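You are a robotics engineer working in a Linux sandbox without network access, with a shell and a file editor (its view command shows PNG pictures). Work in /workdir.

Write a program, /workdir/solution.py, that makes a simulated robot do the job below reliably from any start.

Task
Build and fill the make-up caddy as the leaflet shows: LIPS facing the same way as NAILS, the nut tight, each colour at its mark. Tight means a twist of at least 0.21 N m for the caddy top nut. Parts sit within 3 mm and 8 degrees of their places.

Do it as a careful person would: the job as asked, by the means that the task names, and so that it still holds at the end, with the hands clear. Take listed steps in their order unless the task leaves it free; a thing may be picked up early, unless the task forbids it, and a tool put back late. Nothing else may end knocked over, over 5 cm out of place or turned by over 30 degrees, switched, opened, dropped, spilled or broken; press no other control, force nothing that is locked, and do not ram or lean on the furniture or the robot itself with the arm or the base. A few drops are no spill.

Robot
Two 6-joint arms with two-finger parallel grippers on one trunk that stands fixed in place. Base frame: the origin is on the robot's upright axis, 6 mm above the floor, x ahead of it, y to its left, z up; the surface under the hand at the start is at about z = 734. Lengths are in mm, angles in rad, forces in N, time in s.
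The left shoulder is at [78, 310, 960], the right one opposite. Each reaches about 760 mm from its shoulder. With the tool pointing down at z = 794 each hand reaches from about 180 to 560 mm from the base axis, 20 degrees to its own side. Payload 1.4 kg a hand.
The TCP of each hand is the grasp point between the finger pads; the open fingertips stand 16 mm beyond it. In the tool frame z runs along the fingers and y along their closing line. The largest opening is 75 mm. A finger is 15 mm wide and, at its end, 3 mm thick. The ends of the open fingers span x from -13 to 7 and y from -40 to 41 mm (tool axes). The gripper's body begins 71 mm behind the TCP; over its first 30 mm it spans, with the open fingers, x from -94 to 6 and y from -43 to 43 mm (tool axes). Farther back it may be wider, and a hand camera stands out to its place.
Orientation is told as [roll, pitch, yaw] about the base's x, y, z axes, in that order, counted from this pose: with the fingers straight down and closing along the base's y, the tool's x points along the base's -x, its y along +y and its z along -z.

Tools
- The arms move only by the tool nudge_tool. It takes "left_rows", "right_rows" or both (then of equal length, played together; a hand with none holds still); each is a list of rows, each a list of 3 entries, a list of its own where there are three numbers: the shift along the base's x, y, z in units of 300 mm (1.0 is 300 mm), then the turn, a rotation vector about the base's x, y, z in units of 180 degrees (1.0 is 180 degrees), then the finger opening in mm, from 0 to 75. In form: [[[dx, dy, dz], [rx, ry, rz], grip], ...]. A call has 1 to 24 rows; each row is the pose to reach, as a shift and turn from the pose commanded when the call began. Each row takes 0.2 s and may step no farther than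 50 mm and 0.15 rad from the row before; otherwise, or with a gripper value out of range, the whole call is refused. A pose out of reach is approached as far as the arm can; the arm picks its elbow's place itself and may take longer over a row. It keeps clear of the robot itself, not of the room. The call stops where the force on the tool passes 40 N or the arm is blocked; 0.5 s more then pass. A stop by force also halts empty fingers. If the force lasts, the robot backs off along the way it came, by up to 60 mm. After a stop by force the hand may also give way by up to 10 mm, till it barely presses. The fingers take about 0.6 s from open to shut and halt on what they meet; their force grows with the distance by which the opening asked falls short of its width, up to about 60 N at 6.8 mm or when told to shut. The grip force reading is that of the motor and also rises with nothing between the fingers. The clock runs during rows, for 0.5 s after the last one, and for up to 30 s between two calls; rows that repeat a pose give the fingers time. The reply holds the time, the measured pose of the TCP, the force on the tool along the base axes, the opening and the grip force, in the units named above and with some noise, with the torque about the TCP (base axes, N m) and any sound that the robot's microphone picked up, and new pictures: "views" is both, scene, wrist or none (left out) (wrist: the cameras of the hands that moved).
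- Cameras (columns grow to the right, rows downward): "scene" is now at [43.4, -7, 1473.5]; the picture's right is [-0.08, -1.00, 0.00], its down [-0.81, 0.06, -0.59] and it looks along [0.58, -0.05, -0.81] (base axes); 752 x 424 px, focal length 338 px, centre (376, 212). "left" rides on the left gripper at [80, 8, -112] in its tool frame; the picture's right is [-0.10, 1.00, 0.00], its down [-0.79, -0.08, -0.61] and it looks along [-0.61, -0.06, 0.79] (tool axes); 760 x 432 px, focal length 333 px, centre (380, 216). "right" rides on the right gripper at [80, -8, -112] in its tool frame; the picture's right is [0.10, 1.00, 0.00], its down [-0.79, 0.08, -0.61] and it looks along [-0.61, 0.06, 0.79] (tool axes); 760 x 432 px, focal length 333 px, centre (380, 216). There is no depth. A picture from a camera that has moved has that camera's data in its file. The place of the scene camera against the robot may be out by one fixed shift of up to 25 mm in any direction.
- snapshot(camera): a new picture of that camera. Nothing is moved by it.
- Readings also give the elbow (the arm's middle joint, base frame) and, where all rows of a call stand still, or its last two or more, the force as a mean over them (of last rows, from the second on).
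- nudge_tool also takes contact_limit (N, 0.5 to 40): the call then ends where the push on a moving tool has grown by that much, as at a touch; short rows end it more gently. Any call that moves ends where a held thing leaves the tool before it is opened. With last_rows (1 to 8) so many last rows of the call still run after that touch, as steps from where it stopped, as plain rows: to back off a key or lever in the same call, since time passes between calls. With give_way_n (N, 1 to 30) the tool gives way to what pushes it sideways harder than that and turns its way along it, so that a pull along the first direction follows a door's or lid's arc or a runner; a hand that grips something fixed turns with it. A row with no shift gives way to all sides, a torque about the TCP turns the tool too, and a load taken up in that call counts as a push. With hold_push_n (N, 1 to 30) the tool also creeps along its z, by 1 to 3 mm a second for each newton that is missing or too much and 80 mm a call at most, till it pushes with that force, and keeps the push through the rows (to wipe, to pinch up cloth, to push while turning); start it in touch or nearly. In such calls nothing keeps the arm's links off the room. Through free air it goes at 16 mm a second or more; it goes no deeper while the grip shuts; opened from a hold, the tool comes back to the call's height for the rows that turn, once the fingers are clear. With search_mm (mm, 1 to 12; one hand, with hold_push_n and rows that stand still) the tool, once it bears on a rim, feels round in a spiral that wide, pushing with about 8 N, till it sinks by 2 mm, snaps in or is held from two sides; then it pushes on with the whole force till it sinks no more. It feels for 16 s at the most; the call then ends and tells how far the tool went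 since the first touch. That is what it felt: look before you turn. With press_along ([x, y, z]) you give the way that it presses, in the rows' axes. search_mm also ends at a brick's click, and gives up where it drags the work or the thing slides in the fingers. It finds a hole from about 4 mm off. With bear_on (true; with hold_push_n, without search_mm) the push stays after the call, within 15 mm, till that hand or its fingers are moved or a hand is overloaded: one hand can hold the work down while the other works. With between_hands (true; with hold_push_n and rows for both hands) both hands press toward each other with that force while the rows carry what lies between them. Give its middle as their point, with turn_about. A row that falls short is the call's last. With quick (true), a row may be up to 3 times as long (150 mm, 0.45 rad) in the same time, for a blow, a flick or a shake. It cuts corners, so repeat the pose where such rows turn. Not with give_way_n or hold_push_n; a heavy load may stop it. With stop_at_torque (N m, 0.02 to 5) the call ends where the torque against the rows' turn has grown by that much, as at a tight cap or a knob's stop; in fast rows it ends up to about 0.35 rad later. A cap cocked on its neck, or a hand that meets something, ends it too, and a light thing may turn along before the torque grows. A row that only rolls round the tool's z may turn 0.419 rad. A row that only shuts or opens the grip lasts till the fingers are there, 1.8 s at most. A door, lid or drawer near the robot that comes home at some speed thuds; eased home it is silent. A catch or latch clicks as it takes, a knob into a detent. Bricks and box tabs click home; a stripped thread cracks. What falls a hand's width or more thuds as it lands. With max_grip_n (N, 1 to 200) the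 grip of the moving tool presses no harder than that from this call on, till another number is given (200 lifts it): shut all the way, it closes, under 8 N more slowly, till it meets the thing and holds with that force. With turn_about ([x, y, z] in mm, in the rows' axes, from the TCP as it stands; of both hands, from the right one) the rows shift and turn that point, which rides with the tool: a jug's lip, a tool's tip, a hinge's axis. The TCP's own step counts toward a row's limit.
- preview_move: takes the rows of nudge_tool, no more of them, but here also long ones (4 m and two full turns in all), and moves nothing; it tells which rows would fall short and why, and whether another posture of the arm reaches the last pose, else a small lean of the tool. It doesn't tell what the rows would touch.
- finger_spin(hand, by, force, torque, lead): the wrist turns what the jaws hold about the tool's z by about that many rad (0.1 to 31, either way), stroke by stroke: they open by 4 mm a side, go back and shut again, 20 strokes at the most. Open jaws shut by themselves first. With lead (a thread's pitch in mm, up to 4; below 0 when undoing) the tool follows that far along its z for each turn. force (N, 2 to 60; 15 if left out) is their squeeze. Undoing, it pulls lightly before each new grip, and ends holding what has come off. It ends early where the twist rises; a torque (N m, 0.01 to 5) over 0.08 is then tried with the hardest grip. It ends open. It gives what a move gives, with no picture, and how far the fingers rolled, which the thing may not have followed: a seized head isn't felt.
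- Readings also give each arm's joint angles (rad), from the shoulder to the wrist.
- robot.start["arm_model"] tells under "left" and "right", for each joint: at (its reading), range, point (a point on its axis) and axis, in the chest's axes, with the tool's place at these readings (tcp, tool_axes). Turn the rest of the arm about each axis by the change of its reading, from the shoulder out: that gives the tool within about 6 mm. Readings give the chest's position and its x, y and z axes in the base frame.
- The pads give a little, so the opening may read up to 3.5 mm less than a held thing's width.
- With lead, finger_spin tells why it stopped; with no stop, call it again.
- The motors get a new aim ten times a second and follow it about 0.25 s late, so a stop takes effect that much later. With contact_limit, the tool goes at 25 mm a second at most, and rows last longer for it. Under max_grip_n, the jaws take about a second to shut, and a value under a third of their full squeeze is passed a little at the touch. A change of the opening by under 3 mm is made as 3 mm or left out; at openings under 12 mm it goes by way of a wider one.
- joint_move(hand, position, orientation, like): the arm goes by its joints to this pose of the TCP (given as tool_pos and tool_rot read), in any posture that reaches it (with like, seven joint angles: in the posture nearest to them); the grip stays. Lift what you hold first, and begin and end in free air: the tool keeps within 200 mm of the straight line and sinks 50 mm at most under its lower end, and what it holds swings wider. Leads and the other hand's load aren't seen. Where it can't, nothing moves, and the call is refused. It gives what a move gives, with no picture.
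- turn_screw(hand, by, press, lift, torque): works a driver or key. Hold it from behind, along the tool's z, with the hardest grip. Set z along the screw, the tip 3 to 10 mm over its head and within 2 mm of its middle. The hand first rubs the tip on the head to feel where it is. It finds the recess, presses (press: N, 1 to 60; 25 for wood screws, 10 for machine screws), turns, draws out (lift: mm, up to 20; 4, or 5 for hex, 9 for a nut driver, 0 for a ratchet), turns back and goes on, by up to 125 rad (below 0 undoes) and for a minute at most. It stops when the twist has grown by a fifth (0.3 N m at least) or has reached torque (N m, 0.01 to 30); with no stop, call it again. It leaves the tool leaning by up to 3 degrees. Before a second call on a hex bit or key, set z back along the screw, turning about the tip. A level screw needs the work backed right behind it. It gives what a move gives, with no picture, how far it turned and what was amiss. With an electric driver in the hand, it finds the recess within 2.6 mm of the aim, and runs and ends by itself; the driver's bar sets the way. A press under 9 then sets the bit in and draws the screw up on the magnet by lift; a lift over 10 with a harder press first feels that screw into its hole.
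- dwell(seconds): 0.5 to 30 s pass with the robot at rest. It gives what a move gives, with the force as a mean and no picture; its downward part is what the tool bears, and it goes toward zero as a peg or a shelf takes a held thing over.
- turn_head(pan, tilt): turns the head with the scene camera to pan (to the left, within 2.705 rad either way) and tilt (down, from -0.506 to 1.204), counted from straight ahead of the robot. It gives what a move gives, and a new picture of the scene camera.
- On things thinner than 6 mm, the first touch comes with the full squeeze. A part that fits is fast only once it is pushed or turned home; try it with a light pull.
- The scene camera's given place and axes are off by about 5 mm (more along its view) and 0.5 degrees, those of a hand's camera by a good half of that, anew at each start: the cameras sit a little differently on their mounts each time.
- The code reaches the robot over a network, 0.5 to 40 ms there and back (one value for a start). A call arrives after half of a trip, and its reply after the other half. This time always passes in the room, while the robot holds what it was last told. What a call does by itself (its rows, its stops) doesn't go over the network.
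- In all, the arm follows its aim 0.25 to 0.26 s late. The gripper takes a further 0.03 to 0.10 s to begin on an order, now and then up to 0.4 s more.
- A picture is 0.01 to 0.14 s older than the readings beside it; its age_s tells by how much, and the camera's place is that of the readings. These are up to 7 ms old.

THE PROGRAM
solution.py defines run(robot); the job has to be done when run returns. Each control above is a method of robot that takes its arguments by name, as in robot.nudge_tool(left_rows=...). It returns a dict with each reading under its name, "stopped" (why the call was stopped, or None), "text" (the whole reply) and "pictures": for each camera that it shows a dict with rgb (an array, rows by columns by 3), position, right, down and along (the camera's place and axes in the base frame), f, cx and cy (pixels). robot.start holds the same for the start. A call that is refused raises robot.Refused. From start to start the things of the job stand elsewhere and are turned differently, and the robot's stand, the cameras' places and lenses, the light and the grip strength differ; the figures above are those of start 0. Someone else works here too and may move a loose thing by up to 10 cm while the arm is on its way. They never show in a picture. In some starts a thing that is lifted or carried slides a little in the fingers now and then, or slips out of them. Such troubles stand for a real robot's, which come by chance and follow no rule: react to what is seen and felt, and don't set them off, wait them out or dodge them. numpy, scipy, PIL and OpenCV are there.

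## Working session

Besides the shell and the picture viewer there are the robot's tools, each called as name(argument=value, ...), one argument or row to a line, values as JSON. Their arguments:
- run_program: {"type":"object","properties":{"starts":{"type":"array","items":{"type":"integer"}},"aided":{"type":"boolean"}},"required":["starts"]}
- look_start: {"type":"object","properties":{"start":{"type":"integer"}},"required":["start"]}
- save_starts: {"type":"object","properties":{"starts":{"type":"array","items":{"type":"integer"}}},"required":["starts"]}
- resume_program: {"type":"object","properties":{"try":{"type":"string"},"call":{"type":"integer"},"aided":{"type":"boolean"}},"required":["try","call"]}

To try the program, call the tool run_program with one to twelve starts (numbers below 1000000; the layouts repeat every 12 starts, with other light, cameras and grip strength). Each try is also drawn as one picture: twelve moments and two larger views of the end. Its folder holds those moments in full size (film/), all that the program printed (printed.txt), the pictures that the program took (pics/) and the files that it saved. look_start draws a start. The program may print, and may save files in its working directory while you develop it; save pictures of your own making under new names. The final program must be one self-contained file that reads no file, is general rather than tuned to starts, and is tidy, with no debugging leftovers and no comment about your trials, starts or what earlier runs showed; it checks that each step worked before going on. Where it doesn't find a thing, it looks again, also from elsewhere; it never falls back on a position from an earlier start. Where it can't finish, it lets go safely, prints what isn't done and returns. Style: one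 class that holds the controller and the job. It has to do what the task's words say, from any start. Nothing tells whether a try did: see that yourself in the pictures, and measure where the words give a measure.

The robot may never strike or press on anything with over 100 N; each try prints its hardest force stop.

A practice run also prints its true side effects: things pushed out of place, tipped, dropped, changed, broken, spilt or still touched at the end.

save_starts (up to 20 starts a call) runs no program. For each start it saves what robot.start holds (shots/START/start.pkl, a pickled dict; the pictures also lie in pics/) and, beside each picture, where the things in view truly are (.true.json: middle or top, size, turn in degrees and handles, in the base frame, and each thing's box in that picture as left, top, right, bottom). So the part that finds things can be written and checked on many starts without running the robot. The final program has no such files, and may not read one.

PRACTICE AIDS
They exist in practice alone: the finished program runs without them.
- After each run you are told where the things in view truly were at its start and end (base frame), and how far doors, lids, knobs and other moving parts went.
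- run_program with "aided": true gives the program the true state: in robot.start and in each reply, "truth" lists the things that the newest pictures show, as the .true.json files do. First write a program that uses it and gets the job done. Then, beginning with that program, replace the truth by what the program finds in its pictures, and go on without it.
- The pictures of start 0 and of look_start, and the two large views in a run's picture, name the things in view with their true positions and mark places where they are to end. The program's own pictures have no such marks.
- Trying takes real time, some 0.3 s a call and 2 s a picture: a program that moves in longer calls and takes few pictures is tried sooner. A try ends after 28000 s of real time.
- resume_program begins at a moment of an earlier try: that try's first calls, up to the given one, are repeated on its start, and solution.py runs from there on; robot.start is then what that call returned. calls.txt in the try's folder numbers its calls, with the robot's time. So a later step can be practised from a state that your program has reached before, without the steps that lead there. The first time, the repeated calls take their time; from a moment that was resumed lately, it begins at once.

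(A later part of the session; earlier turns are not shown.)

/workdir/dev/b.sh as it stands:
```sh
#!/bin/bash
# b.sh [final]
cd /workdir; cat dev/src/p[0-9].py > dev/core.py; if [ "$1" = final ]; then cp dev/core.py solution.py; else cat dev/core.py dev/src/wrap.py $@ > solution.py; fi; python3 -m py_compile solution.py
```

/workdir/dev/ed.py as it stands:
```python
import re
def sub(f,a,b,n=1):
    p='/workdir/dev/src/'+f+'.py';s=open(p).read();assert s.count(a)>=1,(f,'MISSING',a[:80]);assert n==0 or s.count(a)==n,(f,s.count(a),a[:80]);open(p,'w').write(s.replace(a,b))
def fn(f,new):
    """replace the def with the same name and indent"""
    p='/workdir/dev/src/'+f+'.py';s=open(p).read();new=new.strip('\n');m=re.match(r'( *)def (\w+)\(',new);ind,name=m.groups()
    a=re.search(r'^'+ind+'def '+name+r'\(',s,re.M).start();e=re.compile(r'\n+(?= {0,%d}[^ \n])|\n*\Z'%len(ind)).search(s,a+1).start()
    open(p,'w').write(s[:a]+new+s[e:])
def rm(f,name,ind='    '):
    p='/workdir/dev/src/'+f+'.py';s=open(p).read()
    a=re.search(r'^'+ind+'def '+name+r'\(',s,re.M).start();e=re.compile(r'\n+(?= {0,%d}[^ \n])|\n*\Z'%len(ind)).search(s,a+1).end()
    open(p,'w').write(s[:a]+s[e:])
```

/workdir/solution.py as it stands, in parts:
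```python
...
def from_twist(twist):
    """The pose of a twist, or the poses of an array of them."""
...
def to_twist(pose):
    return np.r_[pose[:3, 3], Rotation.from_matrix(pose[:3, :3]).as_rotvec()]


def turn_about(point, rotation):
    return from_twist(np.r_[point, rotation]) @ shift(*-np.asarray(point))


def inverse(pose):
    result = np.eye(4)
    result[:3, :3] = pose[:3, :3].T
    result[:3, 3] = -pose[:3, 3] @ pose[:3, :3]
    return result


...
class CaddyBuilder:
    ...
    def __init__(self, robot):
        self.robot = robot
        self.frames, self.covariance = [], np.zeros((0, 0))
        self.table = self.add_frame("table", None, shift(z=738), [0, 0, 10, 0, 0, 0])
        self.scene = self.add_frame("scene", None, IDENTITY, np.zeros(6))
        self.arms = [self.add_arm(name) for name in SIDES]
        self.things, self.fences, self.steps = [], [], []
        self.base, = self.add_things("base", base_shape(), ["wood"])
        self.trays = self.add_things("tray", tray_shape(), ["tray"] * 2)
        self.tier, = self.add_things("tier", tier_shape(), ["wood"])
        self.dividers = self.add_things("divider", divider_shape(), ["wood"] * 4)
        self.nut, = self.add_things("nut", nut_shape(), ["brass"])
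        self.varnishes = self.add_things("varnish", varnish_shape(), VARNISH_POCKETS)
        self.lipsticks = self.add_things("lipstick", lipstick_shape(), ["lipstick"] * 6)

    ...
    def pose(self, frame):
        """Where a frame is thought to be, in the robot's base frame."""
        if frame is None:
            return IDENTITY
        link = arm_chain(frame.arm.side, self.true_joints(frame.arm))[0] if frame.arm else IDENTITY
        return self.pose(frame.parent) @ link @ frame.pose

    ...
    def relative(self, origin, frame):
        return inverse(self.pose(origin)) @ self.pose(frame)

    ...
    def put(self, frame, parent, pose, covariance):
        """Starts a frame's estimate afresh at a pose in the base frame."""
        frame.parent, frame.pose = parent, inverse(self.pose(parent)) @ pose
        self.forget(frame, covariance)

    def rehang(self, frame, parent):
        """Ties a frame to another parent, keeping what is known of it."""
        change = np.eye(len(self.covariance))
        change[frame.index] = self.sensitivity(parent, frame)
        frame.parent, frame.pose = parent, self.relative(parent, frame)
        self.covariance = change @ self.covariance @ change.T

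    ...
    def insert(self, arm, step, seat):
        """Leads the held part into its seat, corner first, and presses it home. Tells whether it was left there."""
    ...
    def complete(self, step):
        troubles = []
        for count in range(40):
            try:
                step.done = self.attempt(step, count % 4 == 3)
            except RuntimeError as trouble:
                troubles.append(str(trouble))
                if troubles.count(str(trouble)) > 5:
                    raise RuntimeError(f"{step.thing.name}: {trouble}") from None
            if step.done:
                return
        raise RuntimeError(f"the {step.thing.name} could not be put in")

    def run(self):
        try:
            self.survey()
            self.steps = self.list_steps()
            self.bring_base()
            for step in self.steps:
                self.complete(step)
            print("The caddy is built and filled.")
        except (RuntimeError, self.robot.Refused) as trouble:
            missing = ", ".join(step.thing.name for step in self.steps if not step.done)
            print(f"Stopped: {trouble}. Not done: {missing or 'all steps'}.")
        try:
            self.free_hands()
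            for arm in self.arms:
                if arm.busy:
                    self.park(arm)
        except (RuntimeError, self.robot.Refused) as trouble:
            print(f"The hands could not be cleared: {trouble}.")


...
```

```bash
cd /workdir; python3 - <<'E'
import sys
sys.path.insert(0,'/workdir/dev')
from ed import *
sub('p1','''def turn_about(point, rotation):''','''def rigid(pose):
    """A pose with its axes made square again, so that rounding errors cannot build up."""
    return from_twist(to_twist(pose))


def turn_about(point, rotation):''')
sub('p4','frame.parent, frame.pose = parent, inverse(self.pose(parent)) @ pose','frame.parent, frame.pose = parent, rigid(inverse(self.pose(parent)) @ pose)')
sub('p4','frame.parent, frame.pose = parent, self.relative(parent, frame)','frame.parent, frame.pose = parent, rigid(self.relative(parent, frame))')
sub('p4','''        self.robot = robot
''','''        self.robot, self.setbacks = robot, (RuntimeError, np.linalg.LinAlgError, robot.Refused)
''')
sub('p9','except RuntimeError as trouble:','except self.setbacks as trouble:')
sub('p9','except (RuntimeError, self.robot.Refused) as trouble:','except self.setbacks as trouble:',2)
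E
dev/b.sh final; python3 dev/lint.py; wc solution.py; cp -r dev/src dev/src_041; cat dev/src/p3.py
```

```text
undefined {'trouble'}
unused {'_', '__init__'}
self? set()
long []
  2347  15236 126722 solution.py

# ---------------------------------------------------------------- pictures
# Here all poses are in the camera's frame. A blocker is a (pose, shape) that may hide something.

DIRECTIONS = 8
DEPTH_CELL = 3
GOOD_FIT, SURE_FIT = 0.52, 0.68
GRAZING = 0.26  # the least downward slope of a line of sight that is trusted to be free


def make_view(picture):
    rgb = np.asarray(picture["rgb"], np.float32)[..., :3]
    soft = cv2.GaussianBlur(rgb, (0, 0), 1.0)
    some = soft[::4, ::4].reshape(-1, 3) + 1
    pale = some[(some.min(1) > 0.72 * some.max(1)) & (some.max(1) > 90) & (some.max(1) < 250)]
    pale = pale[np.argsort(-pale[:, 1])[:len(pale) // 3]]
    white = np.median(pale, axis=0) if len(pale) > 100 else np.full(3, 200, np.float32)
    covered = np.ones(rgb.shape[:2], np.uint8)
    covered[3:-3, 3:-3] = 0
    return Record(f=float(picture["f"]), centre=np.array([picture["cx"], picture["cy"]], np.float32) - 0.5,
                  rgb=cv2.GaussianBlur(rgb, (0, 0), 0.6), soft=soft, white=white, covered=covered,
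                  distances=None, colours={})


def project(view, points):
    return points[..., :2] / np.maximum(points[..., 2:], 1) * view.f + view.centre


def project_along(view, points, along):
    z = np.maximum(points[..., 2:], 1)
    return (along[..., :2] - points[..., :2] / z * along[..., 2:]) * (view.f / z)


def pixel_index(view, pixels):
    rows, columns = view.covered.shape
    return (np.clip(pixels[..., 1] + 0.5, 0, rows - 1).astype(int),
            np.clip(pixels[..., 0] + 0.5, 0, columns - 1).astype(int))


def pixel_rays(view, rows, columns):
    return np.c_[(np.c_[columns.ravel(), rows.ravel()] - view.centre) / view.f, np.ones(rows.size)]


def cover_hand(view, tool, gap):
    """Marks the pixels that a hand's fingers and their rail fill."""
    half = max(48, gap / 2 + 27)
    parts = [list(product((7, -60), (half, -half), (-52, -100)))]
    for sign, levels in product((1, -1), ((15.5, -12), (-12, -56))):
        parts.append([(x, sign * (gap / 2 + y), z) for z in levels
                      for x, y in ((7, 0), (7, finger_section(z)[1]), (max(finger_section(z)[0], -70), 0))])
    mask = np.zeros_like(view.covered)
    for part in parts:
        points = apply(tool, np.array(part, float))
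        if points[:, Z].min() > 20:
            cv2.fillConvexPoly(mask, cv2.convexHull(project(view, points).round().astype(np.int32)), 1)
    view.covered |= cv2.dilate(mask, np.ones((7, 7), np.uint8))


def cover_balls(view, pose, balls):
    for centre, radius in zip(apply(pose, balls[:, :3]), balls[:, 3]):
        if centre[Z] > 2 * radius:
            across = np.linalg.svd(centre[None])[2][1:]
            cv2.fillConvexPoly(view.covered, project(view, centre + ring(radius) @ across).astype(np.int32), 1)


def colour_map(view, colour):
    """How well each pixel matches a colour, from 0 to 1. Glare gives one half; shade blurs the hue."""
    if colour == "lipstick" and colour not in view.colours:
        view.colours[colour] = np.maximum.reduce([colour_map(view, each) for each in LIPSTICK_TINTS])
    if colour not in view.colours:
        hue, tolerance, pale, deep, dark, bright = COLOURS[colour]
        typical = cv2.cvtColor(np.float32([[[hue, max(pale + deep, 0) / 2, 1]]]), cv2.COLOR_HSV2RGB)
        rgb, burnt = view.soft / view.white, view.soft > 240
        unburnt = np.clip(typical * np.maximum.reduce(cv2.split(rgb / typical))[..., None], rgb, 1.4 * rgb)
        match = 0.5 * (np.minimum.reduce(cv2.split(view.soft / np.minimum(view.white + 5, 228))) > 1)
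        for h, s, v in (cv2.split(cv2.cvtColor(image, cv2.COLOR_RGB2HSV))
                        for image in (rgb, np.where(burnt, unburnt, rgb))):
            shade = 100 * np.maximum(0.3 - v, 0)
            inside = np.minimum.reduce([(tolerance + shade - np.abs(wrap(h - hue, 360))) / 6, (s - pale) / 0.08,
                                        (deep - s) / 0.1, (v - dark) / 0.05, (bright - v) / 0.1])
            match = np.clip(inside + 0.5, match, 1)
        view.colours[colour] = match
    return view.colours[colour]


def edge_distances(view):
    """For each direction, every pixel's distance to the nearest edge that runs that way."""
    if view.distances is None:
        slopes = [cv2.Sobel(view.soft, cv2.CV_32F, *order) for order in ((1, 0), (0, 1))]
        channel = (slopes[0] ** 2 + slopes[1] ** 2).argmax(2)[..., None]
        dx, dy = (np.take_along_axis(slope, channel, 2)[..., 0] for slope in slopes)
        edges = cv2.Canny(dx.astype(np.int16), dy.astype(np.int16), 20, 40, L2gradient=True) > 0
        direction = np.arctan2(dx, -dy) * DIRECTIONS / math.pi
        view.distances = np.array([
            cv2.distanceTransform((~edges | (np.abs(wrap(direction - k, DIRECTIONS)) > 1)).astype(np.uint8),
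                                  cv2.DIST_L2, 3) for k in range(DIRECTIONS)])
    return view.distances


def first_hit(blockers, rays):
    """The multiple of each ray at which it first meets a blocker."""
    nearest, directions = np.full(len(rays), np.inf), unit(rays)
    for pose, shape in blockers:
        eye = inverse(pose)[:3, 3]
        for body in shape.bodies:
            centre = apply(pose, body.centre)
            near = np.flatnonzero(centre @ centre - (directions @ centre) ** 2 < body.radius ** 2)
            if len(near):
                rate = rays[near] @ (pose[:3, :3] @ body.normals.T) + 1e-12
                crossing = (body.offsets - body.normals @ eye) / rate
                enter, leave = np.where(rate < 0, crossing, 0).max(1), np.where(rate > 0, crossing, np.inf).min(1)
                nearest[near] = np.minimum(nearest[near], np.where(enter < leave, enter, np.inf))
    return nearest


def depth_map(view, blockers):
    """How far each pixel sees before it meets a blocker or the hand."""
    height, width = view.covered.shape
    rows, columns = np.mgrid[1:height + 1:DEPTH_CELL, 1:width + 1:DEPTH_CELL]
    depth = first_hit(blockers, pixel_rays(view, rows, columns)).reshape(rows.shape)
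    depth = depth.repeat(DEPTH_CELL, 0).repeat(DEPTH_CELL, 1)[:height, :width]
    return np.where(view.covered, -np.inf, depth)


def rate_poses(view, shape, colour, poses, scale, depth):
    """How well many poses agree with the edges (to within scale pixels) and the colour."""
    edges, skin, rates = shape.coarse, shape.skin.astype(np.float32), []
    corners = edges.points + edges.bevel * unit(edges.first + edges.second)
    for batch in np.array_split(poses.astype(np.float32), 1 + len(poses) // 300):
        axes, places = batch[:, :3, :3].transpose(0, 2, 1), batch[:, None, :3, 3]
        eyes = -(axes * places).sum(2)
        first, second = (eyes @ n.T > (edges.points * n).sum(1) for n in (edges.first, edges.second))
        points = corners @ axes + places
        along = project_along(view, points, edges.along @ axes)
        weight = ((first ^ second) | (first & edges.sharp)) * edges.weight * np.hypot(along[..., 0], along[..., 1])
        direction = np.rint(np.arctan2(along[..., 1], along[..., 0]) * (DIRECTIONS / math.pi)).astype(int)
        index = pixel_index(view, project(view, points))
        match = 1 / (1 + (edge_distances(view)[(direction % DIRECTIONS,) + index] / scale) ** 2)
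        rate = (weight * np.where(points[..., Z] < depth[index] + 3, match, 0.35)).sum(1) / (weight.sum(1) + 1e-6)
        if colour:
            points = skin[:, :3] @ axes + places
            index = pixel_index(view, project(view, points))
            weight = np.maximum(eyes @ skin[:, 3:].T - (skin[:, :3] * skin[:, 3:]).sum(1), 0)
            match = np.where(points[..., Z] < depth[index] + 3, colour_map(view, colour)[index], 0.5)
            rate += 0.5 * (weight * match).sum(1) / (weight.sum(1) + 1e-6)
        rates.append(rate)
    return np.concatenate(rates)


def pixel_slopes(view, pose, points, normals):
    """How far points of a shape move along normals of the picture for a twist of the shape."""
    seen = apply(pose, points)
    z = np.maximum(seen[:, 2:], 20)
    slope = view.f * np.c_[normals / z, -(normals * seen[:, :2]).sum(1, keepdims=True) / z ** 2] @ pose[:3, :3]
    return np.c_[slope, np.cross(points, slope)]


def outline(view, shape, pose, blockers=()):
    """The edge points of a shape that the camera sees, and what share of all of them these are."""
    edges = shape.fine
    sight = unit(inverse(pose)[:3, 3] - edges.points)
    first, second = (sight * edges.first).sum(1), (sight * edges.second).sum(1)
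    rim = first * second < 0
    outward, across = unit(edges.first + edges.second), unit(np.cross(sight, edges.along))
    across *= np.sign((across * outward).sum(1, keepdims=True))
    points = edges.points + edges.bevel * np.where(rim[:, None], across, outward)
    keep = rim | ((np.minimum(first, second) > 0.12) & edges.sharp)
    weight = (edges.weight * np.where(rim | (edges.bevel[:, 0] == 0), 1, 0.1))[keep]
    points = points[keep]
    seen = apply(pose, points)
    pixels, along = project(view, seen), project_along(view, seen, edges.along[keep] @ pose[:3, :3].T)
    keep = (seen[:, Z] > 20) & (view.covered[pixel_index(view, pixels)] == 0)
    keep[keep] = first_hit(blockers, seen[keep]) > 0.99
    length = norm(along[keep], axis=1)
    return Record(points=points[keep], pixels=pixels[keep], normals=unit(along[keep])[:, ::-1] * [1, -1],
                  weight=weight[keep] * np.minimum(length / 4, 1), length=weight[keep] @ length,
                  share=weight[keep].sum() / (weight.sum() + 1e-6))


def edge_peaks(view, line, reach):
    """The offsets and strengths of the three strongest edges across each point of an outline."""
    steps = np.arange(-reach - 1, reach + 1.01, 0.5)
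    profile = 0
    for aside in (-1.5, 0, 1.5):
        start = line.pixels + aside * line.normals[:, ::-1] * [1, -1]
        at = (start[:, None] + steps[:, None] * line.normals[:, None]).astype(np.float32)
        profile = profile + cv2.remap(view.rgb, at, None, cv2.INTER_CUBIC, borderMode=cv2.BORDER_REPLICATE) / 3
    slope = norm(profile[:, 2:] - profile[:, :-2], axis=2)
    before, here, after = slope[:, :-2], slope[:, 1:-1], slope[:, 2:]
    strength = np.where((here >= before) & (here > after) & (here > 6), here, 0)
    offset = steps[2:-2] + np.clip(0.25 * (before - after) / np.minimum(before - 2 * here + after, -1e-6), -1, 1)
    best = np.argsort(-strength, axis=1)[:, :3]
    return np.take_along_axis(offset, best, 1), np.minimum(np.take_along_axis(strength, best, 1) / 20, 1)


def visible_skin(view, shape, pose, blockers):
    """The pixels of a shape's painted faces, with weights."""
    points = apply(pose, shape.skin[:, :3])
    index = pixel_index(view, project(view, points))
    facing = -(unit(points) * (shape.skin[:, 3:] @ pose[:3, :3].T)).sum(1)
    return index, np.maximum(facing - 0.1, 0) * (view.covered[index] == 0) * (first_hit(blockers, points) > 0.99)


def refine(view, shape, colour, expected, prior, pose, blockers):
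    """Draws a shape from pose onto the nearest edges. Gives None if too little of it shows."""
    stiffness = np.linalg.inv(prior)
    for scales in ((2.5, 2.0, 1.5), (1.2, 1.0, 0.8), (0.6, 0.6, 0.6)):
        line = outline(view, shape, pose, blockers)
        if line.length < 30:
            return None
        offsets, strengths = edge_peaks(view, line, round(2 * scales[0] + 1))
        for scale in scales:
            moved = ((project(view, apply(pose, line.points)) - line.pixels) * line.normals).sum(1)
            pull = strengths / (1 + ((offsets - moved[:, None]) / scale) ** 2) ** 2
            pick = np.arange(len(pull)), pull.argmax(1)
            miss, weight = offsets[pick] - moved, line.weight * pull[pick] / 0.35 ** 2
            slopes = pixel_slopes(view, pose, line.points, line.normals)
            information = slopes.T @ (slopes * weight[:, None])
            force = slopes.T @ (weight * miss) - stiffness @ to_twist(inverse(expected) @ pose)
            pose = pose @ from_twist(np.linalg.solve(information + stiffness, force))
    twist = to_twist(inverse(expected) @ pose)
    edges = line.weight @ (np.minimum(2 * strengths[pick], 1) / (1 + (miss / 0.9) ** 4)) / line.weight.sum()
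    paint = 1.0
    if colour:
        index, weight = visible_skin(view, shape, pose, blockers)
        paint = (weight @ colour_map(view, colour)[index] + 0.3) / (weight.sum() + 0.5)
    surprise = math.sqrt(twist @ stiffness @ twist)
    return Record(pose=pose, twist=twist, information=information, edges=edges, paint=paint, share=line.share,
                  length=line.length, surprise=surprise,
                  quality=edges - max(0.0, 0.55 - paint) - 0.004 * surprise ** 2)


def fit_shape(view, shape, colour, expected, prior, blockers, depth=None):
    """The best fit near the expected pose; a wide prior is first searched with a swarm of poses."""
    line = outline(view, shape, expected, blockers)
    if line.length < 30:
        return None
    slopes = pixel_slopes(view, expected, line.points, line.normals)
    metric, stiffness = slopes.T @ slopes / len(slopes), np.linalg.inv(prior)
    scale = math.sqrt(np.trace(metric @ prior))
    starts = [np.zeros(6)]
    if scale > 1.5:
        random = np.random.default_rng(0)
        depth = depth_map(view, blockers) if depth is None else depth
        swarm = random.standard_normal((int(min(120 * scale, 3000)), 6)) @ np.linalg.cholesky(prior).T * 1.3
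        scale = min(max(scale / 3, 2.0), 12.0)
        while True:
            rates = rate_poses(view, shape, colour, expected @ from_twist(swarm), scale, depth)
            swarm = swarm[np.argsort(0.003 * ((swarm @ stiffness) * swarm).sum(1) - rates)]
            if scale < 1.2:
                break
            jitter = np.linalg.cholesky(np.linalg.inv(3 * stiffness + 3 * metric / scale ** 2))
            swarm = np.vstack([swarm[:25], swarm[:25].repeat(14, 0) + random.standard_normal((350, 6)) @ jitter.T])
            scale *= 0.75
        while len(swarm) and len(starts) < 3:
            starts.append(swarm[0])
            apart = swarm - swarm[0]
            swarm = swarm[((apart @ metric) * apart).sum(1) > 2.5 ** 2]
    fits = [refine(view, shape, colour, expected, prior, expected @ from_twist(start), blockers) for start in starts]
    return max(filter(None, fits), key=lambda fit: fit.quality, default=None)


def end_evidence(view, thing, pose, blockers):
    """How much speaks for a pose's way round: a lipstick's band, or the dark hole under the nut."""
    prior = spread([1.5, 1.5, 1.5, 0.03, 0.03, 0.01], shift(*thing.shape.centre))
    fit = refine(view, thing.shape, None, pose, prior, pose, blockers)
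    if not fit or thing.kind == "lipstick":
        return (fit.edges - 0.5) * fit.length if fit else 0.0
    points = apply(fit.pose, level(np.vstack([ring(2.0), ring(6.5)]), 1.3))
    red = view.rgb[pixel_index(view, project(view, points))][:, 0] + 1
    darkness = np.clip(0.62 - np.quantile(red[:16] / red[16:], 0.7), -0.3, 0.3)
    return darkness * max(0.0, unit(points[0]) @ fit.pose[:3, Z] - 0.15) * fit.length


def borrowed(view, shape, pose, blockers):
    """The share of a shape's outline that runs along the outlines of other things."""
    line = outline(view, shape, pose, blockers)
    shared = np.zeros(len(line.pixels), bool)
    for number, (at, known) in enumerate(blockers):
        other = outline(view, known, at, blockers[:number] + blockers[number + 1:])
        apart = line.pixels[:, None] - other.pixels
        shared |= ((np.abs((apart * other.normals).sum(2)) < 2) & (np.abs(line.normals @ other.normals.T) > 0.97)
                   & (norm(apart, axis=2) < 4 * view.f / apply(at, other.points)[:, Z])).any(1)
    return line.weight @ shared / (line.weight.sum() + 1e-6)


def edge_on(thing, pose, limit=0.3):
    """Whether a thing is flat and shows too little of its face for its place within that plane to be told."""
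    sight = unit(apply(pose, thing.shape.centre)) @ pose[:3, :3]
    return thing.kind in FLAT_ALONG and abs(sight[FLAT_ALONG[thing.kind]]) < limit


def spot_match(view, shape, pose, blockers):
    """How well the colours at a shape's marks correlate with the true ones; 0 if too few show."""
    points = apply(pose, np.array([at for _, at in shape.spots]))
    index = pixel_index(view, project(view, points))
    shown = (view.covered[index] == 0) & (first_hit(blockers, points) > 0.99) & (unit(points) @ pose[:3, Z] < -0.3)
    if shown.sum() <= len(shown) / 2:
        return 0.0
    true = cv2.cvtColor(np.float32([[MARK_TINTS[colour] for colour, _ in shape.spots]]), cv2.COLOR_HSV2RGB)[0]
    a, b = (unit((rgb[shown] - rgb[shown].mean(0)).ravel()) for rgb in (true, view.rgb[index] / view.white))
    return float(a @ b)
```

run_program(
  starts=[135,136,137,138,139,140,141,142,143,144,145,146],
  aided=false,
)

```text
start 135: the program ran to its end; ended at 1390 s after 679 calls; force stops 0; side effects: none; picture: runs/041_start135/film.png
truly, at the start (base frame, mm): caddy base middle [494.0, -63.0, 811.0], turned -97.0 degrees; caddy divider middle [480.0, 280.0, 797.0], turned -93.0 degrees; caddy divider middle [515.0, 278.0, 797.0], turned -93.0 degrees; caddy divider middle [550.0, 276.0, 797.0], turned -93.0 degrees; caddy divider middle [585.0, 275.0, 797.0], turned -93.0 degrees; teal nail varnish middle [555.0, -355.0, 792.0], turned -82.0 degrees; yellow nail varnish middle [555.0, -255.0, 792.0], turned -102.0 degrees; blue nail varnish middle [605.0, -405.0, 792.0], turned -75.0 degrees; green nail varnish middle [605.0, -305.0, 792.0], turned -95.0 degrees; caddy top tier middle [683.0, 308.0, 776.0], turned -43.0 degrees; beige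 square lipstick middle [480.0, -329.0, 792.0], turned -90.0 degrees; pink square lipstick middle [420.0, -394.0, 792.0], turned -90.0 degrees; orange square lipstick middle [480.0, -264.0, 792.0], turned -90.0 degrees; red square lipstick middle [420.0, -329.0, 792.0], turned -90.0 degrees; purple square lipstick middle [480.0, -394.0, 792.0], turned -90.0 degrees; brown square lipstick middle [420.0, -264.0, 792.0], turned -90.0 degrees
truly, at the end (base frame, mm): caddy base middle [331.0, 25.0, 811.0], turned -68.0 degrees; caddy divider middle [350.0, -21.0, 800.0], turned -68.0 degrees; caddy divider middle [313.0, 72.0, 800.0], turned 112.0 degrees; caddy divider middle [378.0, 44.0, 800.0], turned 22.0 degrees; caddy divider middle [285.0, 6.0, 800.0], turned -158.0 degrees; teal nail varnish middle [242.0, 65.0, 795.0], turned 22.0 degrees; yellow nail varnish middle [295.0, -65.0, 795.0], turned 22.0 degrees; blue nail varnish middle [368.0, 116.0, 795.0], turned -66.0 degrees; green nail varnish middle [421.0, -14.0, 795.0], turned -69.0 degrees; caddy top tier middle [331.0, 25.0, 851.0], turned -68.0 degrees; beige square lipstick middle [289.0, 52.0, 885.0], turned 113.0 degrees; pink square lipstick middle [304.0, 14.0, 884.0], turned 23.0 degrees; orange square lipstick middle [319.0, -23.0, 884.0], turned -68.0 degrees; red square lipstick middle [343.0, 73.0, 885.0], turned 111.0 degrees; purple square lipstick middle [358.0, 36.0, 884.0], turned 21.0 degrees; brown square lipstick middle [373.0, -1.0, 884.0], turned -69.0 degrees
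The caddy is built and filled.

start 136: the program ran to its end; ended at 1401 s after 681 calls; force stops 0; side effects: none; picture: runs/041_start136/film.png
truly, at the start (base frame, mm): caddy base middle [505.0, -37.0, 808.0], turned -107.0 degrees; caddy divider middle [406.0, 276.0, 794.0], turned -83.0 degrees; caddy divider middle [441.0, 280.0, 794.0], turned -83.0 degrees; caddy divider middle [476.0, 284.0, 794.0], turned -83.0 degrees; caddy divider middle [511.0, 288.0, 794.0], turned -83.0 degrees; teal nail varnish middle [632.0, -347.0, 789.0], turned -77.0 degrees; yellow nail varnish middle [623.0, -247.0, 789.0], turned -97.0 degrees; blue nail varnish middle [686.0, -392.0, 789.0], turned -70.0 degrees; green nail varnish middle [677.0, -293.0, 789.0], turned -90.0 degrees; caddy top tier middle [622.0, 367.0, 773.0], turned 28.0 degrees; beige square lipstick middle [555.0, -329.0, 789.0], turned -85.0 degrees; pink square lipstick middle [501.0, -399.0, 789.0], turned -85.0 degrees; orange square lipstick middle [549.0, -264.0, 789.0], turned -85.0 degrees; red square lipstick middle [495.0, -334.0, 789.0], turned -85.0 degrees; purple square lipstick middle [561.0, -394.0, 789.0], turned -85.0 degrees; brown square lipstick middle [489.0, -270.0, 789.0], turned -85.0 degrees
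truly, at the end (base frame, mm): caddy base middle [313.0, -14.0, 808.0], turned -78.0 degrees; caddy divider middle [324.0, -63.0, 797.0], turned -78.0 degrees; caddy divider middle [302.0, 34.0, 797.0], turned 102.0 degrees; caddy divider middle [362.0, -4.0, 797.0], turned 12.0 degrees; caddy divider middle [264.0, -25.0, 797.0], turned -168.0 degrees; teal nail varnish middle [232.0, 39.0, 792.0], turned 13.0 degrees; yellow nail varnish middle [261.0, -97.0, 792.0], turned 12.0 degrees; blue nail varnish middle [364.0, 68.0, 792.0], turned -77.0 degrees; green nail varnish middle [394.0, -68.0, 792.0], turned -77.0 degrees; caddy top tier middle [313.0, -15.0, 849.0], turned -78.0 degrees; beige square lipstick middle [276.0, 18.0, 882.0], turned 13.0 degrees; pink square lipstick middle [285.0, -21.0, 882.0], turned -76.0 degrees; orange square lipstick middle [294.0, -60.0, 881.0], turned -77.0 degrees; red square lipstick middle [333.0, 30.0, 882.0], turned 12.0 degrees; purple square lipstick middle [341.0, -9.0, 882.0], turned -77.0 degrees; brown square lipstick middle [350.0, -48.0, 881.0], turned -77.0 degrees
The caddy is built and filled.

start 137: the program ran to its end; ended at 1469 s after 713 calls; force stops 0; side effects: none; picture: runs/041_start137/film.png
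truly, at the start (base frame, mm): caddy base middle [476.0, 43.0, 794.0], turned 135.0 degrees; caddy divider middle [434.0, 359.0, 780.0], turned -88.0 degrees; caddy divider middle [469.0, 360.0, 780.0], turned -88.0 degrees; caddy divider middle [504.0, 362.0, 780.0], turned -88.0 degrees; caddy divider middle [539.0, 363.0, 780.0], turned -88.0 degrees; teal nail varnish middle [608.0, -267.0, 775.0], turned -79.0 degrees; yellow nail varnish middle [603.0, -167.0, 775.0], turned -99.0 degrees; blue nail varnish middle [660.0, -315.0, 775.0], turned -72.0 degrees; green nail varnish middle [655.0, -215.0, 775.0], turned -92.0 degrees; caddy top tier middle [628.0, 403.0, 759.0], turned 57.0 degrees; beige square lipstick middle [532.0, -246.0, 775.0], turned -87.0 degrees; pink square lipstick middle [475.0, -314.0, 775.0], turned -87.0 degrees; orange square lipstick middle [528.0, -181.0, 775.0], turned -87.0 degrees; red square lipstick middle [472.0, -249.0, 775.0], turned -87.0 degrees; purple square lipstick middle [535.0, -311.0, 775.0], turned -87.0 degrees; brown square lipstick middle [469.0, -184.0, 775.0], turned -87.0 degrees
truly, at the end (base frame, mm): caddy base middle [341.0, 37.0, 794.0], turned 41.0 degrees; caddy divider middle [379.0, 70.0, 783.0], turned 41.0 degrees; caddy divider middle [303.0, 4.0, 783.0], turned -140.0 degrees; caddy divider middle [308.0, 75.0, 783.0], turned 131.0 degrees; caddy divider middle [373.0, -1.0, 783.0], turned -49.0 degrees; teal nail varnish middle [332.0, -60.0, 778.0], turned -48.0 degrees; yellow nail varnish middle [438.0, 30.0, 778.0], turned -139.0 degrees; blue nail varnish middle [243.0, 42.0, 778.0], turned 40.0 degrees; green nail varnish middle [349.0, 134.0, 778.0], turned -50.0 degrees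; caddy top tier middle [340.0, 37.0, 834.0], turned 41.0 degrees; beige square lipstick middle [329.0, -11.0, 868.0], turned -49.0 degrees; pink square lipstick middle [359.0, 14.0, 867.0], turned 41.0 degrees; orange square lipstick middle [390.0, 42.0, 867.0], turned -50.0 degrees; red square lipstick middle [291.0, 34.0, 868.0], turned -49.0 degrees; purple square lipstick middle [321.0, 59.0, 867.0], turned 130.0 degrees; brown square lipstick middle [352.0, 85.0, 867.0], turned -139.0 degrees
The caddy is built and filled.

start 138: the program ran to its end; ended at 1398 s after 687 calls; force stops 0; side effects: none; picture: runs/041_start138/film.png
truly, at the start (base frame, mm): caddy base middle [544.0, -52.0, 804.0], turned -106.0 degrees; caddy divider middle [465.0, 296.0, 791.0], turned -93.0 degrees; caddy divider middle [500.0, 295.0, 791.0], turned -93.0 degrees; caddy divider middle [535.0, 293.0, 791.0], turned -93.0 degrees; caddy divider middle [570.0, 291.0, 791.0], turned -93.0 degrees; teal nail varnish middle [572.0, -353.0, 785.0], turned -78.0 degrees; yellow nail varnish middle [565.0, -253.0, 785.0], turned -98.0 degrees; blue nail varnish middle [625.0, -399.0, 785.0], turned -71.0 degrees; green nail varnish middle [618.0, -299.0, 785.0], turned -91.0 degrees; caddy top tier middle [684.0, 343.0, 769.0], turned -120.0 degrees; beige square lipstick middle [495.0, -333.0, 785.0], turned -86.0 degrees; pink square lipstick middle [440.0, -402.0, 785.0], turned -86.0 degrees; orange square lipstick middle [491.0, -268.0, 785.0], turned -86.0 degrees; red square lipstick middle [435.0, -337.0, 785.0], turned -86.0 degrees; purple square lipstick middle [500.0, -398.0, 785.0], turned -86.0 degrees; brown square lipstick middle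 [431.0, -272.0, 785.0], turned -86.0 degrees
truly, at the end (base frame, mm): caddy base middle [333.0, 21.0, 804.0], turned -63.0 degrees; caddy divider middle [356.0, -23.0, 793.0], turned -63.0 degrees; caddy divider middle [311.0, 66.0, 794.0], turned 117.0 degrees; caddy divider middle [377.0, 44.0, 794.0], turned 27.0 degrees; caddy divider middle [288.0, -1.0, 794.0], turned -153.0 degrees; teal nail varnish middle [241.0, 53.0, 788.0], turned 27.0 degrees; yellow nail varnish middle [304.0, -72.0, 788.0], turned -62.0 degrees; blue nail varnish middle [362.0, 114.0, 788.0], turned 25.0 degrees; green nail varnish middle [426.0, -11.0, 788.0], turned -63.0 degrees; caddy top tier middle [333.0, 21.0, 845.0], turned -63.0 degrees; beige square lipstick middle [289.0, 43.0, 878.0], turned 117.0 degrees; pink square lipstick middle [307.0, 8.0, 878.0], turned -62.0 degrees; orange square lipstick middle [326.0, -28.0, 878.0], turned -154.0 degrees; red square lipstick middle [340.0, 69.0, 878.0], turned 27.0 degrees; purple square lipstick middle [359.0, 34.0, 878.0], turned -65.0 degrees; brown square lipstick middle [378.0, -2.0, 878.0], turned -154.0 degrees
The caddy is built and filled.

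start 139: the program ran to its end; ended at 1507 s after 745 calls; force stops 0; side effects: none; picture: runs/041_start139/film.png
truly, at the start (base frame, mm): caddy base middle [539.0, -39.0, 797.0], turned 28.0 degrees; caddy divider middle [387.0, 303.0, 783.0], turned -83.0 degrees; caddy divider middle [422.0, 307.0, 783.0], turned -83.0 degrees; caddy divider middle [457.0, 311.0, 783.0], turned -83.0 degrees; caddy divider middle [491.0, 316.0, 783.0], turned -83.0 degrees; teal nail varnish middle [598.0, -332.0, 778.0], turned -74.0 degrees; yellow nail varnish middle [584.0, -233.0, 778.0], turned -94.0 degrees; blue nail varnish middle [654.0, -375.0, 778.0], turned -67.0 degrees; green nail varnish middle [640.0, -276.0, 778.0], turned -87.0 degrees; caddy top tier middle [582.0, 344.0, 762.0], turned -146.0 degrees; beige square lipstick middle [520.0, -318.0, 778.0], turned -82.0 degrees; pink square lipstick middle [469.0, -390.0, 778.0], turned -82.0 degrees; orange square lipstick middle [511.0, -253.0, 778.0], turned -82.0 degrees; red square lipstick middle [461.0, -326.0, 778.0], turned -82.0 degrees; purple square lipstick middle [529.0, -382.0, 778.0], turned -82.0 degrees; brown square lipstick middle [452.0, -261.0, 778.0], turned -82.0 degrees
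truly, at the end (base frame, mm): caddy base middle [334.0, 6.0, 797.0], turned 40.0 degrees; caddy divider middle [372.0, 39.0, 786.0], turned 40.0 degrees; caddy divider middle [296.0, -26.0, 786.0], turned -140.0 degrees; caddy divider middle [301.0, 45.0, 786.0], turned 130.0 degrees; caddy divider middle [366.0, -32.0, 786.0], turned -50.0 degrees; teal nail varnish middle [325.0, -91.0, 781.0], turned 41.0 degrees; yellow nail varnish middle [431.0, 0.0, 781.0], turned -50.0 degrees; blue nail varnish middle [236.0, 12.0, 781.0], turned 40.0 degrees; green nail varnish middle [343.0, 103.0, 781.0], turned -49.0 degrees; caddy top tier middle [334.0, 7.0, 838.0], turned 41.0 degrees; beige square lipstick middle [323.0, -42.0, 871.0], turned -48.0 degrees; pink square lipstick middle [353.0, -15.0, 871.0], turned 133.0 degrees; orange square lipstick middle [384.0, 12.0, 870.0], turned 41.0 degrees; red square lipstick middle [285.0, 3.0, 871.0], turned -49.0 degrees; purple square lipstick middle [315.0, 29.0, 871.0], turned 131.0 degrees; brown square lipstick middle [346.0, 55.0, 870.0], turned -49.0 degrees
The caddy is built and filled.

start 140: the program ran to its end; ended at 1598 s after 762 calls; force stops 0; side effects: none; picture: runs/041_start140/film.png
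truly, at the start (base frame, mm): caddy base middle [484.0, -96.0, 807.0], turned 124.0 degrees; caddy divider middle [442.0, 240.0, 793.0], turned -88.0 degrees; caddy divider middle [477.0, 241.0, 793.0], turned -88.0 degrees; caddy divider middle [512.0, 243.0, 793.0], turned -88.0 degrees; caddy divider middle [547.0, 244.0, 793.0], turned -88.0 degrees; teal nail varnish middle [605.0, -402.0, 787.0], turned -83.0 degrees; yellow nail varnish middle [607.0, -302.0, 787.0], turned -103.0 degrees; blue nail varnish middle [654.0, -453.0, 787.0], turned -76.0 degrees; green nail varnish middle [656.0, -353.0, 787.0], turned -96.0 degrees; caddy top tier middle [692.0, 198.0, 771.0], turned -179.0 degrees; beige square lipstick middle [531.0, -376.0, 787.0], turned -91.0 degrees; pink square lipstick middle [469.0, -439.0, 787.0], turned -91.0 degrees; orange square lipstick middle [532.0, -311.0, 787.0], turned -91.0 degrees; red square lipstick middle [471.0, -374.0, 787.0], turned -91.0 degrees; purple square lipstick middle [529.0, -441.0, 787.0], turned -91.0 degrees; brown square lipstick middle [472.0, -309.0, 787.0], turned -91.0 degrees
truly, at the end (base frame, mm): caddy base middle [304.0, 3.0, 807.0], turned 126.0 degrees; caddy divider middle [275.0, 43.0, 796.0], turned 126.0 degrees; caddy divider middle [333.0, -38.0, 796.0], turned -54.0 degrees; caddy divider middle [263.0, -27.0, 796.0], turned -144.0 degrees; caddy divider middle [345.0, 32.0, 796.0], turned 36.0 degrees; teal nail varnish middle [400.0, -14.0, 790.0], turned -144.0 degrees; yellow nail varnish middle [318.0, 99.0, 790.0], turned -54.0 degrees; blue nail varnish middle [290.0, -94.0, 790.0], turned -54.0 degrees; green nail varnish middle [208.0, 20.0, 790.0], turned 36.0 degrees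; caddy top tier middle [304.0, 3.0, 847.0], turned 126.0 degrees; beige square lipstick middle [351.0, -12.0, 880.0], turned 128.0 degrees; pink square lipstick middle [327.0, 20.0, 880.0], turned -53.0 degrees; orange square lipstick middle [304.0, 52.0, 880.0], turned 36.0 degrees; red square lipstick middle [304.0, -47.0, 880.0], turned 126.0 degrees; purple square lipstick middle [280.0, -15.0, 880.0], turned 36.0 degrees; brown square lipstick middle [256.0, 17.0, 880.0], turned 37.0 degrees
The caddy is built and filled.

start 141: the program ran to its end; ended at 1405 s after 700 calls; force stops 0; side effects: none; picture: runs/041_start141/film.png
truly, at the start (base frame, mm): caddy base middle [494.0, -59.0, 803.0], turned 109.0 degrees; caddy divider middle [343.0, 286.0, 790.0], turned -69.0 degrees; caddy divider middle [376.0, 299.0, 790.0], turned -69.0 degrees; caddy divider middle [409.0, 311.0, 790.0], turned -69.0 degrees; caddy divider middle [441.0, 324.0, 790.0], turned -69.0 degrees; teal nail varnish middle [643.0, -309.0, 784.0], turned -70.0 degrees; yellow nail varnish middle [623.0, -211.0, 784.0], turned -90.0 degrees; blue nail varnish middle [702.0, -347.0, 784.0], turned -63.0 degrees; green nail varnish middle [682.0, -249.0, 784.0], turned -83.0 degrees; caddy top tier middle [574.0, 205.0, 767.0], turned 14.0 degrees; beige square lipstick middle [565.0, -300.0, 784.0], turned -78.0 degrees; pink square lipstick middle [519.0, -375.0, 784.0], turned -78.0 degrees; orange square lipstick middle [551.0, -236.0, 784.0], turned -78.0 degrees; red square lipstick middle [506.0, -312.0, 784.0], turned -78.0 degrees; purple square lipstick middle [578.0, -363.0, 784.0], turned -78.0 degrees; brown square lipstick middle [493.0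, -248.0, 784.0], turned -78.0 degrees
truly, at the end (base frame, mm): caddy base middle [321.0, -16.0, 803.0], turned 33.0 degrees; caddy divider middle [363.0, 11.0, 793.0], turned 33.0 degrees; caddy divider middle [279.0, -43.0, 793.0], turned -148.0 degrees; caddy divider middle [294.0, 26.0, 793.0], turned 123.0 degrees; caddy divider middle [348.0, -59.0, 793.0], turned -58.0 degrees; teal nail varnish middle [299.0, -111.0, 787.0], turned 34.0 degrees; yellow nail varnish middle [416.0, -36.0, 787.0], turned -147.0 degrees; blue nail varnish middle [226.0, 3.0, 787.0], turned 33.0 degrees; green nail varnish middle [342.0, 79.0, 787.0], turned -57.0 degrees; caddy top tier middle [321.0, -16.0, 844.0], turned 33.0 degrees; beige square lipstick middle [303.0, -62.0, 877.0], turned -57.0 degrees; pink square lipstick middle [337.0, -41.0, 877.0], turned 33.0 degrees; orange square lipstick middle [370.0, -19.0, 877.0], turned -56.0 degrees; red square lipstick middle [272.0, -14.0, 877.0], turned -57.0 degrees; purple square lipstick middle [305.0, 9.0, 877.0], turned 33.0 degrees; brown square lipstick middle [339.0, 30.0, 877.0], turned -56.0 degrees
The caddy is built and filled.

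start 142: the program ran to its end; ended at 1426 s after 700 calls; force stops 0; side effects: none; picture: runs/041_start142/film.png
truly, at the start (base frame, mm): caddy base middle [521.0, -185.0, 810.0], turned -1.0 degrees; caddy divider middle [441.0, 237.0, 797.0], turned -96.0 degrees; caddy divider middle [476.0, 234.0, 797.0], turned -96.0 degrees; caddy divider middle [510.0, 230.0, 797.0], turned -96.0 degrees; caddy divider middle [545.0, 227.0, 797.0], turned -96.0 degrees; teal nail varnish middle [542.0, -456.0, 791.0], turned -87.0 degrees; yellow nail varnish middle [551.0, -357.0, 791.0], turned -107.0 degrees; blue nail varnish middle [588.0, -510.0, 791.0], turned -80.0 degrees; green nail varnish middle [596.0, -411.0, 791.0], turned -100.0 degrees; caddy top tier middle [688.0, 189.0, 774.0], turned -178.0 degrees; beige square lipstick middle [469.0, -425.0, 791.0], turned -95.0 degrees; pink square lipstick middle [404.0, -484.0, 791.0], turned -95.0 degrees; orange square lipstick middle [475.0, -360.0, 791.0], turned -95.0 degrees; red square lipstick middle [410.0, -420.0, 791.0], turned -95.0 degrees; purple square lipstick middle [464.0, -490.0, 791.0], turned -95.0 degrees; brown square lipstick middle [415.0, -355.0, 791.0], turned -95.0 degrees
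truly, at the end (base frame, mm): caddy base middle [320.0, -29.0, 810.0], turned 110.0 degrees; caddy divider middle [303.0, 18.0, 800.0], turned 110.0 degrees; caddy divider middle [337.0, -76.0, 800.0], turned -70.0 degrees; caddy divider middle [273.0, -46.0, 800.0], turned -160.0 degrees; caddy divider middle [367.0, -12.0, 800.0], turned 20.0 degrees; teal nail varnish middle [407.0, -71.0, 794.0], turned -159.0 degrees; yellow nail varnish middle [360.0, 60.0, 794.0], turned -70.0 degrees; blue nail varnish middle [280.0, -119.0, 794.0], turned 110.0 degrees; green nail varnish middle [232.0, 14.0, 794.0], turned 20.0 degrees; caddy top tier middle [319.0, -29.0, 851.0], turned 110.0 degrees; beige square lipstick middle [360.0, -56.0, 884.0], turned 112.0 degrees; pink square lipstick middle [347.0, -19.0, 884.0], turned 21.0 degrees; orange square lipstick middle [333.0, 18.0, 884.0], turned 20.0 degrees; red square lipstick middle [306.0, -77.0, 884.0], turned 21.0 degrees; purple square lipstick middle [293.0, -39.0, 884.0], turned 20.0 degrees; brown square lipstick middle [278.0, -1.0, 884.0], turned 110.0 degrees
The caddy is built and filled.

start 143: the program ran to its end; ended at 1326 s after 656 calls; force stops 0; side effects: none; picture: runs/041_start143/film.png
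truly, at the start (base frame, mm): caddy base middle [508.0, 42.0, 810.0], turned -162.0 degrees; caddy divider middle [403.0, 356.0, 796.0], turned -85.0 degrees; caddy divider middle [438.0, 358.0, 796.0], turned -85.0 degrees; caddy divider middle [473.0, 361.0, 796.0], turned -85.0 degrees; caddy divider middle [508.0, 364.0, 796.0], turned -85.0 degrees; teal nail varnish middle [548.0, -287.0, 791.0], turned -79.0 degrees; yellow nail varnish middle [543.0, -187.0, 791.0], turned -99.0 degrees; blue nail varnish middle [600.0, -334.0, 791.0], turned -72.0 degrees; green nail varnish middle [595.0, -234.0, 791.0], turned -92.0 degrees; caddy top tier middle [603.0, 420.0, 775.0], turned 146.0 degrees; beige square lipstick middle [471.0, -266.0, 791.0], turned -87.0 degrees; pink square lipstick middle [415.0, -333.0, 791.0], turned -87.0 degrees; orange square lipstick middle [468.0, -201.0, 791.0], turned -87.0 degrees; red square lipstick middle [412.0, -269.0, 791.0], turned -87.0 degrees; purple square lipstick middle [475.0, -330.0, 791.0], turned -87.0 degrees; brown square lipstick middle [408.0, -204.0, 791.0], turned -87.0 degrees
truly, at the end (base frame, mm): caddy base middle [343.0, 24.0, 810.0], turned -162.0 degrees; caddy divider middle [295.0, 9.0, 800.0], turned -163.0 degrees; caddy divider middle [391.0, 39.0, 799.0], turned 18.0 degrees; caddy divider middle [358.0, -23.0, 799.0], turned -73.0 degrees; caddy divider middle [328.0, 72.0, 799.0], turned 108.0 degrees; teal nail varnish middle [389.0, 111.0, 794.0], turned -72.0 degrees; yellow nail varnish middle [256.0, 68.0, 794.0], turned -72.0 degrees; blue nail varnish middle [430.0, -19.0, 794.0], turned -163.0 degrees; green nail varnish middle [297.0, -62.0, 794.0], turned 17.0 degrees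; caddy top tier middle [343.0, 25.0, 851.0], turned 16.0 degrees; beige square lipstick middle [374.0, 64.0, 884.0], turned 17.0 degrees; pink square lipstick middle [334.0, 52.0, 884.0], turned 15.0 degrees; orange square lipstick middle [297.0, 41.0, 884.0], turned -73.0 degrees; red square lipstick middle [390.0, 8.0, 884.0], turned -74.0 degrees; purple square lipstick middle [352.0, -3.0, 884.0], turned 107.0 degrees; brown square lipstick middle [313.0, -14.0, 884.0], turned -164.0 degrees
The caddy is built and filled.

start 144: the program ran to its end; ended at 1563 s after 769 calls; force stops 0; side effects: none; picture: runs/041_start144/film.png
truly, at the start (base frame, mm): caddy base middle [544.0, -30.0, 798.0], turned -16.0 degrees; caddy divider middle [478.0, 287.0, 785.0], turned -93.0 degrees; caddy divider middle [513.0, 286.0, 785.0], turned -93.0 degrees; caddy divider middle [548.0, 284.0, 785.0], turned -93.0 degrees; caddy divider middle [583.0, 283.0, 785.0], turned -93.0 degrees; teal nail varnish middle [584.0, -369.0, 779.0], turned -83.0 degrees; yellow nail varnish middle [586.0, -269.0, 779.0], turned -103.0 degrees; blue nail varnish middle [633.0, -420.0, 779.0], turned -76.0 degrees; green nail varnish middle [635.0, -320.0, 779.0], turned -96.0 degrees; caddy top tier middle [720.0, 246.0, 763.0], turned 9.0 degrees; beige square lipstick middle [510.0, -342.0, 779.0], turned -91.0 degrees; pink square lipstick middle [448.0, -406.0, 779.0], turned -91.0 degrees; orange square lipstick middle [511.0, -277.0, 779.0], turned -91.0 degrees; red square lipstick middle [450.0, -341.0, 779.0], turned -91.0 degrees; purple square lipstick middle [508.0, -407.0, 779.0], turned -91.0 degrees; brown square lipstick middle [451.0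, -276.0, 779.0], turned -91.0 degrees
truly, at the end (base frame, mm): caddy base middle [338.0, 24.0, 798.0], turned -62.0 degrees; caddy divider middle [362.0, -21.0, 788.0], turned -61.0 degrees; caddy divider middle [314.0, 67.0, 788.0], turned 118.0 degrees; caddy divider middle [382.0, 47.0, 788.0], turned 29.0 degrees; caddy divider middle [294.0, 0.0, 788.0], turned -152.0 degrees; teal nail varnish middle [245.0, 53.0, 782.0], turned 29.0 degrees; yellow nail varnish middle [311.0, -70.0, 782.0], turned 27.0 degrees; blue nail varnish middle [365.0, 117.0, 782.0], turned -62.0 degrees; green nail varnish middle [431.0, -6.0, 782.0], turned -61.0 degrees; caddy top tier middle [338.0, 23.0, 839.0], turned -62.0 degrees; beige square lipstick middle [293.0, 44.0, 872.0], turned 28.0 degrees; pink square lipstick middle [312.0, 9.0, 872.0], turned -63.0 degrees; orange square lipstick middle [331.0, -27.0, 872.0], turned -62.0 degrees; red square lipstick middle [344.0, 71.0, 872.0], turned 117.0 degrees; purple square lipstick middle [363.0, 37.0, 872.0], turned 27.0 degrees; brown square lipstick middle [382.0, 1.0, 872.0], turned -63.0 degrees
The caddy is built and filled.

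start 145: the program ran to its end; ended at 1658 s after 791 calls; force stops 0; side effects: none; picture: runs/041_start145/film.png
truly, at the start (base frame, mm): caddy base middle [490.0, -249.0, 796.0], turned -79.0 degrees; caddy divider middle [450.0, 95.0, 782.0], turned -101.0 degrees; caddy divider middle [484.0, 88.0, 782.0], turned -101.0 degrees; caddy divider middle [519.0, 81.0, 782.0], turned -101.0 degrees; caddy divider middle [553.0, 75.0, 782.0], turned -101.0 degrees; teal nail varnish middle [446.0, -558.0, 777.0], turned -100.0 degrees; yellow nail varnish middle [478.0, -463.0, 777.0], turned -120.0 degrees; blue nail varnish middle [478.0, -621.0, 777.0], turned -93.0 degrees; green nail varnish middle [510.0, -527.0, 777.0], turned -113.0 degrees; caddy top tier middle [667.0, 134.0, 760.0], turned 110.0 degrees; beige square lipstick middle [383.0, -511.0, 777.0], turned -108.0 degrees; pink square lipstick middle [306.0, -553.0, 777.0], turned -108.0 degrees; orange square lipstick middle [404.0, -449.0, 777.0], turned -108.0 degrees; red square lipstick middle [326.0, -492.0, 777.0], turned -108.0 degrees; purple square lipstick middle [363.0, -572.0, 777.0], turned -108.0 degrees; brown square lipstick middle [347.0, -430.0, 777.0], turned -108.0 degrees
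truly, at the end (base frame, mm): caddy base middle [318.0, -175.0, 796.0], turned -42.0 degrees; caddy divider middle [355.0, -209.0, 785.0], turned -42.0 degrees; caddy divider middle [280.0, -141.0, 785.0], turned 138.0 degrees; caddy divider middle [351.0, -138.0, 785.0], turned 48.0 degrees; caddy divider middle [284.0, -212.0, 785.0], turned -132.0 degrees; teal nail varnish middle [220.0, -178.0, 780.0], turned -42.0 degrees; yellow nail varnish middle [323.0, -272.0, 780.0], turned -132.0 degrees; blue nail varnish middle [312.0, -77.0, 780.0], turned 48.0 degrees; green nail varnish middle [415.0, -172.0, 780.0], turned -132.0 degrees; caddy top tier middle [318.0, -175.0, 836.0], turned -42.0 degrees; beige square lipstick middle [268.0, -170.0, 870.0], turned -132.0 degrees; pink square lipstick middle [298.0, -196.0, 869.0], turned 48.0 degrees; orange square lipstick middle [328.0, -223.0, 869.0], turned -42.0 degrees; red square lipstick middle [308.0, -126.0, 870.0], turned -43.0 degrees; purple square lipstick middle [337.0, -153.0, 869.0], turned 48.0 degrees; brown square lipstick middle [367.0, -181.0, 869.0], turned -43.0 degrees
The caddy is built and filled.

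start 146: the program ran to its end; ended at 1419 s after 705 calls; force stops 0; side effects: none; picture: runs/041_start146/film.png
truly, at the start (base frame, mm): caddy base middle [492.0, 21.0, 798.0], turned -158.0 degrees; caddy divider middle [388.0, 367.0, 785.0], turned -84.0 degrees; caddy divider middle [423.0, 370.0, 785.0], turned -84.0 degrees; caddy divider middle [458.0, 374.0, 785.0], turned -84.0 degrees; caddy divider middle [493.0, 378.0, 785.0], turned -84.0 degrees; teal nail varnish middle [634.0, -260.0, 779.0], turned -76.0 degrees; yellow nail varnish middle [624.0, -161.0, 779.0], turned -96.0 degrees; blue nail varnish middle [688.0, -305.0, 779.0], turned -69.0 degrees; green nail varnish middle [678.0, -205.0, 779.0], turned -89.0 degrees; caddy top tier middle [580.0, 343.0, 763.0], turned -99.0 degrees; beige square lipstick middle [557.0, -242.0, 779.0], turned -84.0 degrees; pink square lipstick middle [503.0, -313.0, 779.0], turned -84.0 degrees; orange square lipstick middle [550.0, -178.0, 779.0], turned -84.0 degrees; red square lipstick middle [497.0, -248.0, 779.0], turned -84.0 degrees; purple square lipstick middle [563.0, -307.0, 779.0], turned -84.0 degrees; brown square lipstick middle [490.0, -184.0, 779.0], turned -84.0 degrees
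truly, at the end (base frame, mm): caddy base middle [329.0, 25.0, 798.0], turned -158.0 degrees; caddy divider middle [283.0, 6.0, 788.0], turned -158.0 degrees; caddy divider middle [376.0, 44.0, 788.0], turned 22.0 degrees; caddy divider middle [348.0, -22.0, 788.0], turned -68.0 degrees; caddy divider middle [311.0, 71.0, 788.0], turned 112.0 degrees; teal nail varnish middle [369.0, 114.0, 782.0], turned 22.0 degrees; yellow nail varnish middle [239.0, 62.0, 782.0], turned 23.0 degrees; blue nail varnish middle [419.0, -12.0, 782.0], turned 23.0 degrees; green nail varnish middle [290.0, -65.0, 782.0], turned 21.0 degrees; caddy top tier middle [329.0, 25.0, 839.0], turned -157.0 degrees; beige square lipstick middle [355.0, 67.0, 872.0], turned -66.0 degrees; pink square lipstick middle [318.0, 51.0, 872.0], turned 22.0 degrees; orange square lipstick middle [281.0, 35.0, 872.0], turned -66.0 degrees; red square lipstick middle [378.0, 13.0, 872.0], turned -67.0 degrees; purple square lipstick middle [340.0, -1.0, 872.0], turned 22.0 degrees; brown square lipstick middle [304.0, -17.0, 872.0], turned -68.0 degrees
The caddy is built and filled.
```

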